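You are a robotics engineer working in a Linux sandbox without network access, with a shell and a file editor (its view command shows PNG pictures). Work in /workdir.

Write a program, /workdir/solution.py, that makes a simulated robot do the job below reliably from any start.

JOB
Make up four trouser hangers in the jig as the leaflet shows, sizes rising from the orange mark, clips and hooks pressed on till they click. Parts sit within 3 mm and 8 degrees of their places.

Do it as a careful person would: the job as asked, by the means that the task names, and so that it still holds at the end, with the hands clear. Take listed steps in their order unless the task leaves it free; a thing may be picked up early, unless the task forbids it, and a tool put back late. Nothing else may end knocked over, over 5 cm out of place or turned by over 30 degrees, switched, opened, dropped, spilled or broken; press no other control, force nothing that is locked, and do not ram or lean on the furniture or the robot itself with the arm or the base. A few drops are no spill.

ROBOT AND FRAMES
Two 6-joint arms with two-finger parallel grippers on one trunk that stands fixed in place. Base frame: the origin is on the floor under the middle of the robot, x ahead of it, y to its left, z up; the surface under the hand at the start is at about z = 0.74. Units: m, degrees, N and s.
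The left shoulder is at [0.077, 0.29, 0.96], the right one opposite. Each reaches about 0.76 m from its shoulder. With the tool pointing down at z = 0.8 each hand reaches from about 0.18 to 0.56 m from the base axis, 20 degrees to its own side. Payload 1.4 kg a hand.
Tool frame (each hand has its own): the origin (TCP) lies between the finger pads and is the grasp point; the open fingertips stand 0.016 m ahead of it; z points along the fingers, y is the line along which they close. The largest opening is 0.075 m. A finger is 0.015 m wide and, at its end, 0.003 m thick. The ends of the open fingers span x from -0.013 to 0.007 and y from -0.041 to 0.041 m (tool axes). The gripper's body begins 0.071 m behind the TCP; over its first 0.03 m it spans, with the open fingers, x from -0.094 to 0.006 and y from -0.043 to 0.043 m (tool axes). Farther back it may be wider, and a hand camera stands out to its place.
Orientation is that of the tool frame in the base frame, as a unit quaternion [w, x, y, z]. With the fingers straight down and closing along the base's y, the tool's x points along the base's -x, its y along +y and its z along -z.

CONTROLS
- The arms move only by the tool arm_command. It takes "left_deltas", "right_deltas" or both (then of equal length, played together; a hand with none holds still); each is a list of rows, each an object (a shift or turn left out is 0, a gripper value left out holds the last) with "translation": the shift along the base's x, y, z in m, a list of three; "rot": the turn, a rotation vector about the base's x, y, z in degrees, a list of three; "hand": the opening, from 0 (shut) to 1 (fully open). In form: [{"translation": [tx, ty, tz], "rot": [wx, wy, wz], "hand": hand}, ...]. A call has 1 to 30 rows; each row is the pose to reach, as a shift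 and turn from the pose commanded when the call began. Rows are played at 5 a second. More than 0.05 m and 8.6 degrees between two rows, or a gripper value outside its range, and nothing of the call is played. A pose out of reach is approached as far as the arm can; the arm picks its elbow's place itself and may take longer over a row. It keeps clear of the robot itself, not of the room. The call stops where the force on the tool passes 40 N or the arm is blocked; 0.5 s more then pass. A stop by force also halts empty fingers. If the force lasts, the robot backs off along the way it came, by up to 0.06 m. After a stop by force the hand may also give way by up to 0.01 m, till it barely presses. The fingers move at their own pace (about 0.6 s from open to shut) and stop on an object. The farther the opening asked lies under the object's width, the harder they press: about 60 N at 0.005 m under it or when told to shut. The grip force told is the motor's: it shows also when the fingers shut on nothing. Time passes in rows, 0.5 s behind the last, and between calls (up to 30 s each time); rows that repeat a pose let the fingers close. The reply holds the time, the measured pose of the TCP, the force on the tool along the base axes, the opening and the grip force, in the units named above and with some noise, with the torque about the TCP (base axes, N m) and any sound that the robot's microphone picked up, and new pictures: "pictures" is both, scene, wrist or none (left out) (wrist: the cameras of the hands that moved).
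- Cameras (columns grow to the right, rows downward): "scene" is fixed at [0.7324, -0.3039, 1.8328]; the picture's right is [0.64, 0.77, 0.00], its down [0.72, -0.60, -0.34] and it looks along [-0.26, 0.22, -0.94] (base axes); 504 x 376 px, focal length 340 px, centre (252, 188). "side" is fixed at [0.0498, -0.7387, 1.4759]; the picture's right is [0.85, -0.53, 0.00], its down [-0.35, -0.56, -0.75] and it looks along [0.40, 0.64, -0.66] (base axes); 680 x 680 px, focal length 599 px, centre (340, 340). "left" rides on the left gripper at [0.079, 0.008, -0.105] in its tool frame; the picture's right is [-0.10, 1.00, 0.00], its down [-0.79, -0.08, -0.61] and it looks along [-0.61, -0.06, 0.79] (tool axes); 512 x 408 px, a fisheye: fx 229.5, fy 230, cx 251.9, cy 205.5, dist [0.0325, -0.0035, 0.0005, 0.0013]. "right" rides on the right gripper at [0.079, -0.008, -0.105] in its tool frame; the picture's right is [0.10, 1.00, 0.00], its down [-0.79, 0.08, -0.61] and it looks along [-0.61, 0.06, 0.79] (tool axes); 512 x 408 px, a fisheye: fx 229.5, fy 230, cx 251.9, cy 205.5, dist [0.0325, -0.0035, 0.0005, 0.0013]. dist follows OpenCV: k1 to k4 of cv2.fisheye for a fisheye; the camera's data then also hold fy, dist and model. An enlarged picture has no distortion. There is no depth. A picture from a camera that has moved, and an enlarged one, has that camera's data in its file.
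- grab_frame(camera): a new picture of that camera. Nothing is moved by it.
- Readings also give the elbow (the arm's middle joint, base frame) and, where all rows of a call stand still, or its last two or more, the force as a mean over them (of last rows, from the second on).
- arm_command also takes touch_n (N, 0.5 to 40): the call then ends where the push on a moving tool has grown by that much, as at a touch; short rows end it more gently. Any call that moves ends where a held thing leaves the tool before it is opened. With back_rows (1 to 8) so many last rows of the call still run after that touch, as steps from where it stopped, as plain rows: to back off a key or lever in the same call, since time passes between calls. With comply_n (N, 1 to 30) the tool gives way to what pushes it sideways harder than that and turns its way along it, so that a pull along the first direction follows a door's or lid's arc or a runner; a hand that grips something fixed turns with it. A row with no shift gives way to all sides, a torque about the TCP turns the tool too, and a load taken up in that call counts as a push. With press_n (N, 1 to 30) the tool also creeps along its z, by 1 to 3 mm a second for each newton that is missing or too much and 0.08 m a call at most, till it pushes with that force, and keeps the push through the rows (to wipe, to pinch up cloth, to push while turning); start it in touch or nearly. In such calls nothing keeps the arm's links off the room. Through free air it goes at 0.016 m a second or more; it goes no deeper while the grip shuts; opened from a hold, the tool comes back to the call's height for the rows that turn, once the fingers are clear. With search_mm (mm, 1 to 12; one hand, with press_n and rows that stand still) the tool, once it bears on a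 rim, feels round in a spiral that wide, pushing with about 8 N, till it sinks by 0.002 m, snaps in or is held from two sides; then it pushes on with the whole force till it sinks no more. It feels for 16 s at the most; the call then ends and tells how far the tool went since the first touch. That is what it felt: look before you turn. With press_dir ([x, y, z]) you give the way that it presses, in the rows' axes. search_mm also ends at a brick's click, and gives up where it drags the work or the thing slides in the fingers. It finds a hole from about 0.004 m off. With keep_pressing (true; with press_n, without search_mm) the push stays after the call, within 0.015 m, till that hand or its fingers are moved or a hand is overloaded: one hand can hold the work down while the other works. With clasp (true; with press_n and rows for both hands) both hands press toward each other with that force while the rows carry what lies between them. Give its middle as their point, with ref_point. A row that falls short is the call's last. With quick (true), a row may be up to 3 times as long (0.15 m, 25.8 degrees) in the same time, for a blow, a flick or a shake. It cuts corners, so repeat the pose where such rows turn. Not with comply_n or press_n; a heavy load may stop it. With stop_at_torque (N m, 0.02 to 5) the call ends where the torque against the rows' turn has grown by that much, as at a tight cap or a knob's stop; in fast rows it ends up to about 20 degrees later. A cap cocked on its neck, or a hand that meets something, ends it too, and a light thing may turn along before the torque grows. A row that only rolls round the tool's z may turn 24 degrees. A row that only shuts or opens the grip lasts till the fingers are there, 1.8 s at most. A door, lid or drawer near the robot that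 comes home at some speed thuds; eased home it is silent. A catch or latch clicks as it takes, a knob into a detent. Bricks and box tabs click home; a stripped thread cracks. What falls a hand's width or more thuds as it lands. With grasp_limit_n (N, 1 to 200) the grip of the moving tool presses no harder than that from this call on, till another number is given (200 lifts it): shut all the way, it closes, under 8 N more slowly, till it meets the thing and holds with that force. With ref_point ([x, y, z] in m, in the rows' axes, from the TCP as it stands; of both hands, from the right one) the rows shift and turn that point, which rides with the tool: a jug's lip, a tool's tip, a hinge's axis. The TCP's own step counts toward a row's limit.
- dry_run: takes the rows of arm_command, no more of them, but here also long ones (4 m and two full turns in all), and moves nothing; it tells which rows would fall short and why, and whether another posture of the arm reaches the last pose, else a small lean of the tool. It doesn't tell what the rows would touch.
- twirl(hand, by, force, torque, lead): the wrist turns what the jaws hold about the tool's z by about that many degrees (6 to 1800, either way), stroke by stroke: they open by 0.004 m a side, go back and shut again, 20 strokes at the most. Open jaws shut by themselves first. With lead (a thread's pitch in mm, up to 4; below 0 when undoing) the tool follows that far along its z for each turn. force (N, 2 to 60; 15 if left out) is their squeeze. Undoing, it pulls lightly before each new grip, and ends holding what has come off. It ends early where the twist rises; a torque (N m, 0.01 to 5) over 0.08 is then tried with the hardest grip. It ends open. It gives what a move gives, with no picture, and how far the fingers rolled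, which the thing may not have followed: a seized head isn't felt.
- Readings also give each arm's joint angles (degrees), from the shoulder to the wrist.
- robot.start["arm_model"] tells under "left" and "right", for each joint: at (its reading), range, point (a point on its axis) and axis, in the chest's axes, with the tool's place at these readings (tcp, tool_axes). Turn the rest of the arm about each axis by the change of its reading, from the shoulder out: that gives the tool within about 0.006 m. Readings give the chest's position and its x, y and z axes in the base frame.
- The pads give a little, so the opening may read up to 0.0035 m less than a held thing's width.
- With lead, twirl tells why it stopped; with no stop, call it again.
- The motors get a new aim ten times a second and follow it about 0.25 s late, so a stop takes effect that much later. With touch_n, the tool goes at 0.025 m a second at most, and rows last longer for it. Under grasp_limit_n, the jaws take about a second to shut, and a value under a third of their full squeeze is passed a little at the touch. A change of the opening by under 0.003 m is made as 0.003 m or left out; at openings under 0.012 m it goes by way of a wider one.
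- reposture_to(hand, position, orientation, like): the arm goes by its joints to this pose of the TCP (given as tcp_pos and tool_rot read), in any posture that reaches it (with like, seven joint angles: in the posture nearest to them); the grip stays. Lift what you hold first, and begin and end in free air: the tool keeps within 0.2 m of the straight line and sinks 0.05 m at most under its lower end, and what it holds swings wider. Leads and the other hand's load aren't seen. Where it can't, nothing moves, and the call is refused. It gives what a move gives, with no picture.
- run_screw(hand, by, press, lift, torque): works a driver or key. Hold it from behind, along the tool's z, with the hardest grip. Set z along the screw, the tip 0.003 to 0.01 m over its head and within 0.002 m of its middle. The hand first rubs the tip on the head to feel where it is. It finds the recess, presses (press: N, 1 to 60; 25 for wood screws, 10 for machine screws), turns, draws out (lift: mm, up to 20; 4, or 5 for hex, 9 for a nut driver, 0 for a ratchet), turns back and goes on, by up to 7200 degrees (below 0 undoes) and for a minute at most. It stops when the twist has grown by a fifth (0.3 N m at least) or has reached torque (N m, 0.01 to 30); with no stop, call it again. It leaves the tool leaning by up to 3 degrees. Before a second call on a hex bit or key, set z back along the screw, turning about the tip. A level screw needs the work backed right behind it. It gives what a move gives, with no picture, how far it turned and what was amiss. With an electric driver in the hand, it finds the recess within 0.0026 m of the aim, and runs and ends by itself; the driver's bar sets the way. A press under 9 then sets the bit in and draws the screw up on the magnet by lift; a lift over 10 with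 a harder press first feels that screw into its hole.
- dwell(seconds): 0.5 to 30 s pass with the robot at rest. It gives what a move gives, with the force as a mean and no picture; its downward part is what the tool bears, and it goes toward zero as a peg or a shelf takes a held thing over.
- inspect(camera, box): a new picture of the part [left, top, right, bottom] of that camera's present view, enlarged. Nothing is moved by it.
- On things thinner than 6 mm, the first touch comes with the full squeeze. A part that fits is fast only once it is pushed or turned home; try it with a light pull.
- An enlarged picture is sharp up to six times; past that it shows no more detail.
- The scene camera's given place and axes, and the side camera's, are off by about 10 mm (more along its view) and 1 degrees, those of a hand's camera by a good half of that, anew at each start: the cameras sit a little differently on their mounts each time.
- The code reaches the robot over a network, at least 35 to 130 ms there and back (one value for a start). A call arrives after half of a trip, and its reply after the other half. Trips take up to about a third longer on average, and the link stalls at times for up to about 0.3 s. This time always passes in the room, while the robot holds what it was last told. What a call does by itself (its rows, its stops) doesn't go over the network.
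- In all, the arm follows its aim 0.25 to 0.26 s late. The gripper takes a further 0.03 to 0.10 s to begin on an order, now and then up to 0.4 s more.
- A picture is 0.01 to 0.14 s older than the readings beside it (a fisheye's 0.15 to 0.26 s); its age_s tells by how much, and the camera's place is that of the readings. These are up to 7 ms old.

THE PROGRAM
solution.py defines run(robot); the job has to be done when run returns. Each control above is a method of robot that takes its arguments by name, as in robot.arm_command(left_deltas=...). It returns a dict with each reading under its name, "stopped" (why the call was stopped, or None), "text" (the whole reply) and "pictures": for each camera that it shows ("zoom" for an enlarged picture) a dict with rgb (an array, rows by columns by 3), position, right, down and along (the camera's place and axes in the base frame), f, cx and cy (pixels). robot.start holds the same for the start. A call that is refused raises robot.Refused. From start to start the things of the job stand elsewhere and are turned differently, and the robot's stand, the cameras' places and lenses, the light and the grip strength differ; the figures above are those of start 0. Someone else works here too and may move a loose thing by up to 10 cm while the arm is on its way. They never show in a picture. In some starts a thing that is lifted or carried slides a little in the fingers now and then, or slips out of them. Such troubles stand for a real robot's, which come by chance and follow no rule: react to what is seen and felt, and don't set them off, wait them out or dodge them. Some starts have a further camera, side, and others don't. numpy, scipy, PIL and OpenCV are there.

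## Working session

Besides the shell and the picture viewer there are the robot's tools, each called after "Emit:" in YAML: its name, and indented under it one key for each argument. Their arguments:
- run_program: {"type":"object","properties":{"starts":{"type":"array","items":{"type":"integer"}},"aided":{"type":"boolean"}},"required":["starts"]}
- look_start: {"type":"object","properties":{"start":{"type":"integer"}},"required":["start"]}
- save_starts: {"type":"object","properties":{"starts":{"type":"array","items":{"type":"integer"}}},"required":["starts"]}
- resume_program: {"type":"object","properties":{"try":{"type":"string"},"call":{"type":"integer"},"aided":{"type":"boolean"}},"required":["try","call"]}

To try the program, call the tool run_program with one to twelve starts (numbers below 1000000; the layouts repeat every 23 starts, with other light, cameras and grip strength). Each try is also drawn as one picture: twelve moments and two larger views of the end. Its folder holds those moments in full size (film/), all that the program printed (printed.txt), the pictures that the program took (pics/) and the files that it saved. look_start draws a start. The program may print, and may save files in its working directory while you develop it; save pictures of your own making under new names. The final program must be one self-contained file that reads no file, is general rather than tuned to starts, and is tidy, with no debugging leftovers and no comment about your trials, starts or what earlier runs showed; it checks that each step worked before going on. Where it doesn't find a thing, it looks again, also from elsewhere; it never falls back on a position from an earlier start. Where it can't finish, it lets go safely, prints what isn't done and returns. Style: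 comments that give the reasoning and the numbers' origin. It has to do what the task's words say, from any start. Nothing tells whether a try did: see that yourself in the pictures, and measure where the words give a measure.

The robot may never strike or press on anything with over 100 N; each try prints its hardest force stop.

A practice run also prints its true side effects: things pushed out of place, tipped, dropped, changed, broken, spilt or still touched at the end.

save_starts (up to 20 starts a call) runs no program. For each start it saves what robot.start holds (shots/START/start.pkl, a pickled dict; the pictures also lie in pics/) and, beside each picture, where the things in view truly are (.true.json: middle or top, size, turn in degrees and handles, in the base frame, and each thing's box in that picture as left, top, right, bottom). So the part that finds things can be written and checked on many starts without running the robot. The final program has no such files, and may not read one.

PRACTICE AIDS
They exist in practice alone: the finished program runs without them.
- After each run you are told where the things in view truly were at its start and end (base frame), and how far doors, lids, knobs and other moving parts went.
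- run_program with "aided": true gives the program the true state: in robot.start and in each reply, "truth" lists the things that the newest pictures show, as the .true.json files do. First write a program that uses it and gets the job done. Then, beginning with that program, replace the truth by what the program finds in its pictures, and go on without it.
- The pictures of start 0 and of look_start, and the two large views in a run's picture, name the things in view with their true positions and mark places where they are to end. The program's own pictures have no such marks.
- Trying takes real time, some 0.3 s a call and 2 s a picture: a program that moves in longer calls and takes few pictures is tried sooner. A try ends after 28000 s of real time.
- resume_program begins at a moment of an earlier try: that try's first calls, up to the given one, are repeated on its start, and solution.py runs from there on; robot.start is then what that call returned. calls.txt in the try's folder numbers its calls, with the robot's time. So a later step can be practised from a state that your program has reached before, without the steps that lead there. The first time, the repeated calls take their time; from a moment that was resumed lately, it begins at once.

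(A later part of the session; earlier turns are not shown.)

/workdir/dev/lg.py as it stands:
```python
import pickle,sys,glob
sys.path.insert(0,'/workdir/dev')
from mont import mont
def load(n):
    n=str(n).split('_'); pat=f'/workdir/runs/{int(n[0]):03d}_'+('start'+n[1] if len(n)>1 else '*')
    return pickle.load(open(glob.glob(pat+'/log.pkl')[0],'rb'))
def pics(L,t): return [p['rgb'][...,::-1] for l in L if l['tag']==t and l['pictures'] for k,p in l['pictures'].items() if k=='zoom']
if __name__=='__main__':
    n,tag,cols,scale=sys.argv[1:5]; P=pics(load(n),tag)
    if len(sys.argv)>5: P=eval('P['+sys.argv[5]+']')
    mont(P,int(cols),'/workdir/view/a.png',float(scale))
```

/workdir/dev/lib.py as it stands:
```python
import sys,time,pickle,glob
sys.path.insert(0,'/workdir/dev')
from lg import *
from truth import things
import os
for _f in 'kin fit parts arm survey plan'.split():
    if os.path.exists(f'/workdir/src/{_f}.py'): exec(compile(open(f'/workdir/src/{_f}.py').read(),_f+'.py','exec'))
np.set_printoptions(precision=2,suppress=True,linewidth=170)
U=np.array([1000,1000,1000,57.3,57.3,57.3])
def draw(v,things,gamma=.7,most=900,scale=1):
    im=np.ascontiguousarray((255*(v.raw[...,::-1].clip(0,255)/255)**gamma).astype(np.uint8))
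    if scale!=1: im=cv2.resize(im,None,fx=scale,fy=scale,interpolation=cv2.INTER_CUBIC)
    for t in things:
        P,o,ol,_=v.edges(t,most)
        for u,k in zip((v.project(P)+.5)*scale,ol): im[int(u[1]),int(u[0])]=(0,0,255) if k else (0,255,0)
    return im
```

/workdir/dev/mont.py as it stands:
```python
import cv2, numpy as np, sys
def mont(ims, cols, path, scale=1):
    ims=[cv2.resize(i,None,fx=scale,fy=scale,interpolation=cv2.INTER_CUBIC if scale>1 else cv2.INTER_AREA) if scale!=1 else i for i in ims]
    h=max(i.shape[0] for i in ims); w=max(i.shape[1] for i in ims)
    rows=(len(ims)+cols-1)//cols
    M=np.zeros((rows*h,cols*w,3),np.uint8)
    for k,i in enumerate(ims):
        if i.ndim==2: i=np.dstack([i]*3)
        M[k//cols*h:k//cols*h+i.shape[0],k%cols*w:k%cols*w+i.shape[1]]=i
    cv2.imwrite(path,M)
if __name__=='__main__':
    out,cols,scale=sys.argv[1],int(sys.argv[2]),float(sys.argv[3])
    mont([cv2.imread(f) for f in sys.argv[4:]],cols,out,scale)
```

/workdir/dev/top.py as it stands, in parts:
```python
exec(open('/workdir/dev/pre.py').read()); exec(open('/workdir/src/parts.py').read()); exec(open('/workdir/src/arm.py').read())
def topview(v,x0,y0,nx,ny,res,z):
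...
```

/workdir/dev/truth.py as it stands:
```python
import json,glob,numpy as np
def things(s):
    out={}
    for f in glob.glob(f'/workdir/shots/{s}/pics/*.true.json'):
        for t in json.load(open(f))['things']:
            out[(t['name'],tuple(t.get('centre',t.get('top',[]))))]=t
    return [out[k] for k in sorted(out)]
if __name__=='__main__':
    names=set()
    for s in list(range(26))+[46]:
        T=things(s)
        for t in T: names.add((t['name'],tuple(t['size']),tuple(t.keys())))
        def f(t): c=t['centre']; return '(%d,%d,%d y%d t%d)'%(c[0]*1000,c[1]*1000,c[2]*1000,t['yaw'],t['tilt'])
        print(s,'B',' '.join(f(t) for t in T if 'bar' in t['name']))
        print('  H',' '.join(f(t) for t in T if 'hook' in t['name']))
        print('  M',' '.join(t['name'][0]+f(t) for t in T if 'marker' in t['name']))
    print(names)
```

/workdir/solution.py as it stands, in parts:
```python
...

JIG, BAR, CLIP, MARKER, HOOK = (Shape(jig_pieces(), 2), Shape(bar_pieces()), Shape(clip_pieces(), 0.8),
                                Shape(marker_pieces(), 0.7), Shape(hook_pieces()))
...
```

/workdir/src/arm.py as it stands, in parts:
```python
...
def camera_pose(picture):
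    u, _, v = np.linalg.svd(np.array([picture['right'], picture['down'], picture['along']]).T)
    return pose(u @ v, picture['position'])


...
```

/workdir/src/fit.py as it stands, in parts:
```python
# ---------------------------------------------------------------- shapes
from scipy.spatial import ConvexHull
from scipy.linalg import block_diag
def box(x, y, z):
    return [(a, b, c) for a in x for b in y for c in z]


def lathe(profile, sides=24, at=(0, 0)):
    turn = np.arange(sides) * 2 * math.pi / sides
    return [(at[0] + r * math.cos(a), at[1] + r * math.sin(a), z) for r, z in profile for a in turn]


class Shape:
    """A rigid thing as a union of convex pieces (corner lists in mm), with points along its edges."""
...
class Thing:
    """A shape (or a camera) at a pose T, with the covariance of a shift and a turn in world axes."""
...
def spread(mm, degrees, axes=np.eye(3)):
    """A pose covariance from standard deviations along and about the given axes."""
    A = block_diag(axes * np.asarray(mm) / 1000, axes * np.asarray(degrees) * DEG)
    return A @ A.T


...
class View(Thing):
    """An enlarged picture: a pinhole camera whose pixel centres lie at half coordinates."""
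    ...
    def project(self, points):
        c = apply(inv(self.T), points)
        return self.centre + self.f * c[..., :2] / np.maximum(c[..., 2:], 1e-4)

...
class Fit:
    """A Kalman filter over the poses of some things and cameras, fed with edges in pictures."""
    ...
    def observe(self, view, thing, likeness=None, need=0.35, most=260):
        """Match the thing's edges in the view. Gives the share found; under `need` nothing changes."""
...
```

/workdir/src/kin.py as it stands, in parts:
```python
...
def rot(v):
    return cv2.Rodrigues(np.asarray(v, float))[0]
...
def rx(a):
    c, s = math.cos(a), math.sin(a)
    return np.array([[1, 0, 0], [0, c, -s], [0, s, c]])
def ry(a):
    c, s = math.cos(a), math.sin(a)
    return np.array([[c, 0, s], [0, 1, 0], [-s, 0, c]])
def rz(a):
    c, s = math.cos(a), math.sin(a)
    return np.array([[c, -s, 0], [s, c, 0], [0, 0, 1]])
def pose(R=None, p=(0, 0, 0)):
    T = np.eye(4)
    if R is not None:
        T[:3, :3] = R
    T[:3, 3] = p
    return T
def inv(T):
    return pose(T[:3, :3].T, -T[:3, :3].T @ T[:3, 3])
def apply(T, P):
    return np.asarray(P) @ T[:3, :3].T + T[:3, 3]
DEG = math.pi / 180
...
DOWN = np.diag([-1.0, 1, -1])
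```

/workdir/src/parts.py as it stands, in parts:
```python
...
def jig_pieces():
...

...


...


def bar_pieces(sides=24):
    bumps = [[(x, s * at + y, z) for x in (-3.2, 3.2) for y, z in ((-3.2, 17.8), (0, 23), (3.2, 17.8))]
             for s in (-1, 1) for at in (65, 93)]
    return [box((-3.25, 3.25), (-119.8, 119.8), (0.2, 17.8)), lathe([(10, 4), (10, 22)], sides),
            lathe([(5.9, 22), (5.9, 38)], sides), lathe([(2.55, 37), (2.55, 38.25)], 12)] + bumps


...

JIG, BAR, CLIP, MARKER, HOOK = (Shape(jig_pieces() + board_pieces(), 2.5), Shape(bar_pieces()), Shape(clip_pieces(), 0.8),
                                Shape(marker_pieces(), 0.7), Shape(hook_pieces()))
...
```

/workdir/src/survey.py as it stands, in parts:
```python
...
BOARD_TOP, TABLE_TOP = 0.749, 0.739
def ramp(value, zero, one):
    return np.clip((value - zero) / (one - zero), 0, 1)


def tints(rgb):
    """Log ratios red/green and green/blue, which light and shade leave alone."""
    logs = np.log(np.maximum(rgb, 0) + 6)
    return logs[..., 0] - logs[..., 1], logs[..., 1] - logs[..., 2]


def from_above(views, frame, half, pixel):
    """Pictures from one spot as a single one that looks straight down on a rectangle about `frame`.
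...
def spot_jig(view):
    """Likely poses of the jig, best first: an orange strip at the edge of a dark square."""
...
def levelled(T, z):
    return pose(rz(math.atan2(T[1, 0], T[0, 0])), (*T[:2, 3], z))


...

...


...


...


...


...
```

View /workdir/view/a.png

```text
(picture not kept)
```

```bash
cd /workdir && python3 - <<'E'
s=open('src/parts.py').read()
s=s.replace('''def bar_pieces(''','''SOCKETS = [(95, 187 + 66 * k) for k in range(4)]
PEGS = [(x, -190 - 62 * k) for x in (-55, -135) for k in range(4)]


def board_pieces():
    """The board that the jig is fixed to, with its holders for hooks, clips and bars."""
    return ([box((-190, 150), (-430, 430), (-10, 0))]
            + [lathe([(r, 0), (r, z)], 16, at) for at in SOCKETS for r, z in ((7.8, 15.7), (2.6, 16))]
            + [box((x - 3, x + 3), (y - 12, y + 12), (0, 18)) for x, y in PEGS]
            + [box((x + s * 4.5, x + s * 9.5), (y - 5.5, y + 5.5), (0, 10))
               for x in range(-145, 12, 52) for y in (245, 335) for s in (-1, 1)])


def bar_pieces(''',1)
s=s.replace("Shape(jig_pieces(), 2)","Shape(jig_pieces() + board_pieces(), 2.5)")
open('src/parts.py','w').write(s)
s=open('src/survey.py').read()
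s=s.replace("BOARD = Shape([box((-170, 170), (-430, 430), (-10, 0))], 6)\n","")
s+='''

def ground(jig, points):
    """The height of the table, the board or the jig's floor under each point."""
    local = apply(inv(jig), points)
    x, y = local[..., 0], np.abs(local[..., 1])
    return TABLE_TOP + 0.01 * ((np.abs(x + 0.02) < 0.17) & (y < 0.43)) + 0.004 * ((np.abs(x) < 0.115) & (y < 0.13))


def colour_share(name, rgb):
    """How well colours, in which the table is grey, suit a part: 0 to 1."""
    rg, gb = tints(rgb)
    if name == 'yellow marker':
        return ramp(gb - 2.2 * np.abs(rg), 0.15, 0.4)
    if name == 'green marker':
        return ramp(-rg, 0.15, 0.35) * ramp(gb, 0, 0.15)
    if name == 'blue marker':
        return ramp(-rg, 0.15, 0.35) * ramp(-gb, 0.15, 0.3)
    if name == 'red marker':
        return ramp(rg - np.abs(gb), 0.15, 0.4)
    return ramp(np.abs(rg) + np.abs(gb), 0.6, 0.35)


def darkness(top, rgb):
    """How much darker each place is than the lightest of its surroundings, 0 to 1."""
    light = np.log(rgb[..., 0] + 6)
    size = round(0.045 / top.pixel)
    return ramp(cv2.morphologyEx(light, cv2.MORPH_CLOSE, np.ones((size, size), np.uint8)) - light, 0.25, 0.55)


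def spread_out(features, count):
    """Indices of so many rows that lie far from each other."""
    chosen, gap = [], np.full(len(features), np.inf)
    for _ in range(count):
        chosen.append(int(np.argmax(gap)))
        gap = np.minimum(gap, np.linalg.norm(features - features[chosen[-1]], axis=1))
    return chosen


def stencil(shape, R, count=40):
    """A part lying as R says, from straight above: its pose, edge points, their normals' angles, inner points."""
    corners = shape.corners @ R.T
    T = pose(R, -np.r_[(corners.min(0) + corners.max(0))[:2] / 2, corners[:, 2].min()])
    camera = View({'rgb': np.zeros((40, 40, 3)), 'f': 100, 'cx': 20, 'cy': 20}, pose(DOWN, (0.001, 0.002, 2)))
    points, out, outline, _ = camera.edges(Thing(shape, T), 600)
    angles = np.arctan2(out[:, 1], out[:, 0])
    pick = spread_out(np.c_[points[:, :2], 0.01 * np.cos(2 * angles), 0.01 * np.sin(2 * angles)], count)
    inner = (points - 0.0025 * out)[outline]
    return T, points[pick], angles[pick], inner[spread_out(inner[:, :2], 14)]


def candidates(top, kind, allowed, most):
    """The poses at which a part's stencil lies best on the edges and colours of a view from above."""
    def halved(image):
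        return cv2.GaussianBlur(image.astype(np.float32), (0, 0), 1.5)[::2, ::2]

    rgb = top.rgb * top.balance
    colour = colour_share(kind.name, rgb) * (darkness(top, rgb) if kind.shape is CLIP else 1) * allowed
    xx, yy, xy = (halved((a * b).mean(2)) for a, b in ((top.dy, top.dy), (top.dx, top.dx), (top.dx, top.dy)))
    gate = halved(cv2.dilate(colour, np.ones((5, 5)))) / (xx + yy + halved(2 * top.grain + 0.008 * rgb[..., 1]) ** 2)
    layers = [gate * ((xx - yy) * math.cos(a) + 2 * xy * math.sin(a)) for a in np.arange(12) * math.pi / 6] + [halved(colour)]
    step, (rows, columns), lifted = 2 * top.pixel, gate.shape, {}
    pad, eye = round(0.13 / step), top.T[:3, 3]

    def window(layer, point):
        """The layer, shifted so that a point of the stencil falls on the stencil's origin."""
        key = layer, round(point[2] / 0.006)
        if key not in lifted:
            shrink = 1 - key[1] * 0.006 / (eye[2] - BOARD_TOP)
            warp = np.c_[shrink * np.eye(2), (1 - shrink) * top.centre / 2 + pad]
            lifted[key] = cv2.warpAffine((layers[layer] * 100).astype(np.int16), warp, (columns + 2 * pad, rows + 2 * pad))
        r, c = pad + round(point[0] / step), pad + round(point[1] / step)
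        return lifted[key][r:r + rows, c:c + columns]

    best, which, poses = np.zeros(gate.shape, np.float32), np.zeros(gate.shape, int), []
    for R, span in kind.rests:
        T, points, angles, inner = stencil(kind.shape, R)
        for yaw in np.arange(0, span * DEG, 0.004 / np.linalg.norm(points[:, :2], axis=1).max()):
            turn = rz(yaw)
            edges = sum(window(round((a + yaw) * 12 / math.pi) % 12, p) for a, p in zip(angles, points @ turn.T))
            score = edges.astype(np.float32) * sum(window(12, p) for p in inner @ turn.T) / (1e4 * len(points) * len(inner))
            which[score > best] = len(poses)
            best = np.maximum(best, score)
            poses.append(pose(turn) @ T)
    peaks = np.argwhere((best == cv2.dilate(best, np.ones((7, 7)))) & (best > 0.1))
    peaks = sorted(map(tuple, peaks), key=lambda p: -best[p])[:most]
    axes = top.T[:3, :3] @ [[0, 1, 0], [1, 0, 0], [0, 0, -1]]
    return [(best[r, c], pose(axes, top.ground[2 * r, 2 * c]) @ poses[which[r, c]]) for r, c in peaks]


class Kind:
    def __init__(self, name, shape, count, centre, rests):
        self.name, self.shape, self.count, self.rests = name, shape, count, rests
        self.centre = np.array([0, 0, centre / 1000])


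UPRIGHT, ON_FACE, ON_BACK, ON_SIDE = np.eye(3), ry(90 * DEG), ry(-90 * DEG), rx(90 * DEG)
BARS = Kind('bar', BAR, 4, 11, [(UPRIGHT, 180), (ON_FACE, 360)])
CLIPS = Kind('clip', CLIP, 8, 29, [(ON_FACE, 360), (ON_SIDE, 360)])
MARKERS = [Kind(f'{colour} marker', MARKER, 1, 8, [(UPRIGHT, 1), (ON_FACE, 180), (ry(35 * DEG), 360)])
           for colour in ('yellow', 'green', 'blue', 'red')]
HOOKS = Kind('hook', HOOK, 4, 38, [(ON_FACE, 360), (ON_BACK, 360)])
KINDS = [BARS, CLIPS, *MARKERS, HOOKS]


def table_balance(top, jig):
    """Channel gains that make the table just beside the board grey."""
    local = apply(inv(jig), top.ground[::4, ::4])
    outside = np.maximum(np.abs(local[..., 0] + 0.02) - 0.17, np.abs(local[..., 1]) - 0.43)
    colours = top.rgb[::4, ::4][(outside > 0.01) & (outside < 0.035) & top.covered[::4, ::4]] + 1
    return np.median(colours[:, 1:2] / colours, axis=0)
'''
open('src/survey.py','w').write(s)
E
cat > dev/s3.py <<'E'
exec(open('/workdir/dev/lib.py').read())
D=pickle.load(open('/workdir/dev/survey.pkl','rb')); R={}
for s,d in D.items():
    C=camera_pose(d['full']); J0=spot_jig(View(d['full'],C))[0]
    def top(F,half,px): return from_above([View(p,C) for p in [d['full']]+d['tiles']],F@pose(None,(-.02,0,0)),half,px)
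    v=top(J0,(.22,.47),.001); ray=J0[:3,3]-C[:3,3]; ray=np.r_[ray,0,0,0]*.015
    J=Thing(JIG,J0,spread((3,4,1),1.3)+np.outer(ray,ray)); q=Fit(J).observe(v,J,most=600)
    J.cov=spread(1,.2);q2=Fit(J).observe(v,J,most=900)
    L=levelled(pose(J.T[:3,:3],J0[:3,3]),BOARD_TOP); C=L@inv(J.T)@C; print(s,round(q,2),round(q2,2),end='; '); R[s]=dict(J=L,C=C)
pickle.dump(R,open('/workdir/dev/frames.pkl','wb'))
E
python3 dev/s3.py
cat > dev/s4.py <<'E'
exec(open('/workdir/dev/lib.py').read())
D=pickle.load(open('/workdir/dev/survey.pkl','rb')); R=pickle.load(open('/workdir/dev/frames.pkl','rb'))
def gettop(s):
    d=D[s]; J=R[s]['J']; v=from_above([View(p,R[s]['C']) for p in [d['full']]+d['tiles']],J@pose(None,(-.02,0,0)),(.26,.52),.0008); v.balance=table_balance(v,J); return v,J
if __name__=='__main__':
  for s in eval(sys.argv[1]):
    v,J=gettop(s); t0=time.time(); o=str(s)
    for k in KINDS:
        c=candidates(v,k,v.covered,k.count+(3 if k.count>1 else 1)); o+=' '+k.name[:2]+' '+','.join('%d'%(100*a) for a,_ in c)
    print(o,round(time.time()-t0))
E
python3 dev/s4.py 0,1,2,4,7,13,19,20
```

```text
0 0.63 0.62; 1 0.51 0.51; 2 0.59 0.6; 3 0.56 0.58; 4 0.57 0.55; 5 0.41 0.38; 6 0.59 0.61; 7 0.58 0.57; 8 0.63 0.64; 9 0.53 0.54; 10 0.48 0.5; 11 0.59 0.57; 12 0.54 0.55; 13 0.53 0.53; 14 0.64 0.64; 15 0.57 0.59; 16 0.55 0.54; 17 0.55 0.53; 18 0.53 0.53; 19 0.59 0.59; 20 0.54 0.53; 21 0.64 0.64; 22 0.53 0.52; 0 ba 53,51,51,49,47,41,40 cl 60,57,57,57,57,52,48,31,31,31,31 ye 76 gr 31 bl 52 re 73 ho 53,49,44,38,37,32,31 2
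1 ba 62,60,59,49,43,43,42 cl 59,58,57,56,56,55,55,52,34,31,29 ye 81 gr 72 bl 55 re 74 ho 59,56,54,42,41,38,38 2
2 ba 62,61,61,46,46,45,44 cl 61,58,55,55,54,54,50,49,48,20,20 ye 76,10 gr 68 bl 57 re 71 ho 55,51,45,37,34,33,33 2
4 ba 64,64,63,46,46,46,45 cl 57,56,54,54,52,51,51,49,49,25,18 ye 79 gr 67 bl 60 re 75 ho 57,55,54,40,36,33,32 2
7 ba 64,63,63,60,44,41,41 cl 56,55,54,54,54,45,44,31,31,30,25 ye 77 gr 66 bl 58 re 71 ho 54,53,47,39,39,33,33 2
13 ba 63,62,60,43,43,43,42 cl 56,55,53,53,53,51,49,44,33,31,31 ye 79 gr 69 bl 58 re 68 ho 53,51,45,37,36,34,34 2
19 ba 62,62,58,47,44,41,41 cl 60,57,55,53,52,51,49,48,31,27,25 ye 78 gr 70 bl 58 re 77 ho 57,53,53,48,41,40,39 2
20 ba 65,64,63,58,43,43,43 cl 59,57,56,55,55,55,54,48,32,31,31 ye 79 gr 42 bl 35 re 71 ho 52,45,43,42,34,34,33 2
```

```bash
cd /workdir && cat >> src/survey.py <<'E'


def skin(pieces, spacing):
    """Points all over the faces of convex pieces, about so far apart."""
    points = []
    for corners in pieces:
        for triangle in corners[ConvexHull(corners).simplices]:
            sides = np.linalg.norm(np.roll(triangle, 1, 0) - np.roll(triangle, 2, 0), axis=1)
            a, b, c = np.roll(triangle, -np.argmax(sides), 0)
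            u, v = np.meshgrid(*(np.linspace(0, 1, int(np.linalg.norm(p - a) / spacing * 1.3) + 2) for p in (b, c)))
            points.append(a + np.c_[u.ravel(), v.ravel()][(u + v).ravel() < 1.0001] @ [b - a, c - a])
    points = np.vstack([*pieces, *points])
    return points[np.unique(np.rint(points / spacing) @ [1, 1e4, 1e8], return_index=True)[1]]


for each in KINDS:
    each.skin = skin(each.shape.pieces, 0.0015)
    each.coarse = skin(each.shape.pieces, 0.004)


class Part(Thing):
    def __init__(self, kind, T, cov=None):
        super().__init__(kind.shape, T, cov)
        self.kind = kind

    def centre(self):
        return apply(self.T, self.kind.centre)

    def doubt(self, mm, degrees, axes=np.eye(3)):
        """Set the covariance from a doubt about the centre's place and the turn about it."""
        lever = np.eye(6)
        lever[:3, 3:] = np.cross(np.eye(3), self.T[:3, 3] - self.centre()).T
        self.cov = lever @ spread(mm, degrees, axes) @ lever.T

    def let_rest(self, jig):
        """Tilt and lower the part as its weight would, on the ground under it."""
        centre = self.centre()
        points = apply(self.T, self.kind.coarse)
        slopes = np.linspace(-1, 1, 25) * np.abs(np.linspace(-1, 1, 25)) * 0.3
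        slopes = np.array([(a, b) for a in slopes for b in slopes])
        lift = ((ground(jig, points) - points[:, 2]) - slopes @ (points - centre)[:, :2].T).max(1)
        k = np.argmin(lift + 0.001 * np.linalg.norm(slopes, axis=1))
        self.T = pose(rot([slopes[k, 1], -slopes[k, 0], 0]), centre + [0, 0, lift[k]]) @ pose(None, -centre) @ self.T

    def likeness(self, balance):
        if self.shape is CLIP:
            return darker_inside
        def like(inside, outside):
            within, beyond = (colour_share(self.kind.name, rgb * balance) for rgb in (inside, outside))
            return 0.1 + 0.9 * (within * (1 - 0.7 * beyond) if self.shape is MARKER else ramp(within - beyond, -0.5, 0) * ramp(within, 0, 0.5))
        return like


def overlap(a, b):
    """The share of part a that, seen from above, lies on part b."""
    if np.linalg.norm(a.centre() - b.centre()) > 0.25:
        return 0
    tree = cKDTree(apply(b.T, b.kind.coarse)[:, :2])
    return np.mean(tree.query(apply(a.T, a.kind.coarse)[:, :2])[0] < 0.003)


def find_parts(top, jig, wanted, allowed):
    found = []
    for kind in wanted:
        for score, T in candidates(top, kind, allowed, 4 if kind.count == 1 else 30):
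            part = Part(kind, T)
            seen = part.centre()
            part.let_rest(jig)
            sight = seen - top.T[:3, 3]
            part.T[:2, 3] += sight[:2] * (part.centre()[2] - seen[2]) / sight[2]
            part.doubt((2, 2, 1), (1, 1, 1) if kind is BARS else (4, 4, 3))
            part.q = Fit(part).observe(top, part, part.likeness(top.balance), need=0.2)
            part.s = score
            part.score = math.sqrt(score * part.q)
            found.append(part)
    kept = []
    for part in sorted(found, key=lambda p: -p.score):
        if all(overlap(part, other) < 0.2 for other in kept):
            kept.append(part)
    return kept
E
sed -i 's/from scipy.spatial import ConvexHull/from scipy.spatial import ConvexHull, cKDTree/' src/fit.py
cat > dev/s5.py <<'E'
__name__='x'; exec(open('/workdir/dev/s4.py').read())
for s in eval(sys.argv[1]):
    v,J=gettop(s); t0=time.time(); o=str(s); F=find_parts(v,J,KINDS,v.covered); keep=[]
    for k in KINDS:
        c=[p for p in F if p.kind is k]; keep+=c[:k.count]; o+=' '+k.name[:2]+' '+'|'.join('%d(%d)'%(100*p.score,100*p.q) for p in c[k.count-1:k.count+1])
    print(o,round(time.time()-t0))
    im=draw(v,[])
    for p in keep:
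        for u in v.project(v.edges(p,200)[0]): cv2.circle(im,(int(u[0]+.5),int(u[1]+.5)),1,(255,0,255),-1)
    cv2.imwrite(f'/workdir/view/d{s}.png',im[::-1,::-1]); pickle.dump((J,[(p.kind.name,p.T) for p in keep]),open(f'/workdir/dev/found{s}.pkl','wb'))
E
export OMP_NUM_THREADS=1; python3 dev/s5.py "range(0,12)" > /tmp/o1 & python3 dev/s5.py "range(12,23)" > /tmp/o2; wait; cat /tmp/o1 /tmp/o2
```

```text
0 ba 58(66)|48(57) cl 35(56)|31(30) ye 82(88) gr 28(25) bl 66(84) re 73(73) ho 27(25)|20(12) 5
1 ba 53(67)|45(42) cl 51(48)|36(52) ye 75(69) gr 74(77) bl 56(56) re 65(58) ho 38(34)|26(22) 3
2 ba 53(63)|45(48) cl 61(60)|26(41) ye 68(61) gr 59(52) bl 56(54) re 72(74) ho 22(15)|22(16) 3
3 ba 64(70)|50(63) cl 50(61)|35(32) ye 63(54) gr 57(50) bl 48(44) re 69(64) ho 39(40)|28(23) 3
4 ba 58(75)|45(46) cl 56(62)|28(44) ye 73(68) gr 59(52) bl 60(60) re 68(62) ho 39(37)|21(15) 3
5 ba 54(60)|44(49) cl 35(41)|30(60) ye  gr 32(36) bl  re 65(59) ho 31(32)|24(17) 3
6 ba 53(48)|45(46) cl 44(41)|22(18) ye 69(61) gr 43(35) bl 45(39) re 59(46) ho 42(41)|23(17) 3
7 ba 70(77)|43(41) cl 39(48)|38(48) ye 72(67) gr 65(65) bl 55(52) re 74(77) ho 39(39)|21(15) 3
8 ba 63(72)|39(41) cl 49(47)|40(66) ye 45(53) gr 53(62) bl 51(43) re 63(58) ho 40(36)|21(13) 3
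9 ba 70(75)|50(55) cl 31(43)|24(25) ye 71(63) gr 61(59) bl 27(29) re 66(65) ho 48(52)|29(26) 3
10 ba 65(78)|51(64) cl 47(46)|36(54) ye 60(61) gr 75(80) bl 56(54) re 67(59) ho 35(34)|22(15) 3
11 ba 71(76)|48(55) cl 50(48)|31(43) ye 73(68) gr 65(64) bl 56(54) re 65(58) ho 44(42)|21(14) 3
12 ba 58(58)|55(69) cl 54(47)|30(49) ye 75(71) gr 68(68) bl 57(55) re 72(70) ho 43(54)|28(24) 3
13 ba 54(68)|48(59) cl 48(53)|31(42) ye 64(52) gr 59(51) bl 49(41) re 68(68) ho 33(30)|22(16) 4
14 ba 66(74)|46(52) cl 47(51)|32(35) ye 64(53) gr 61(55) bl 53(53) re 64(56) ho 40(35)|27(22) 3
15 ba 56(64)|47(53) cl 56(59)|32(39) ye 70(64) gr 65(65) bl 60(56) re 41(39) ho 21(15)|21(15) 3
16 ba 58(73)|50(62) cl 52(75)|23(49) ye 70(63) gr 56(58) bl 44(37) re 65(61) ho 43(38)|21(14) 3
17 ba 61(73)|48(50) cl 52(55) ye 71(67) gr 65(61) bl 47(39) re 67(63) ho 31(29)|23(15) 3
18 ba 55(66)|50(59) cl 44(53)|31(65) ye 69(61) gr 65(60) bl 48(39) re 65(60) ho 43(47)|23(15) 3
19 ba 51(65)|47(51) cl 54(59)|22(33) ye 69(60) gr 66(62) bl 50(43) re 63(52) ho 44(39)|22(15) 3
20 ba 68(79)|49(55) cl 50(51)|46(73) ye 77(75) gr 45(47) bl 42(50) re 66(61) ho 37(32)|22(16) 3
21 ba 67(79)|51(62) cl 37(24) ye 83(90) gr 56(65) bl 48(43) re 75(76) ho 42(44)|22(17) 3
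22 ba 66(78)|47(52) cl 54(69)|38(58) ye 72(69) gr 66(65) bl 42(49) re 68(64) ho 35(32)|27(23) 3
```

```bash
cd /workdir
python3 dev/mont.py view/a.png 2 .55 view/d{0,7,9,12,20,21}.png
```

```text
(no output)
```

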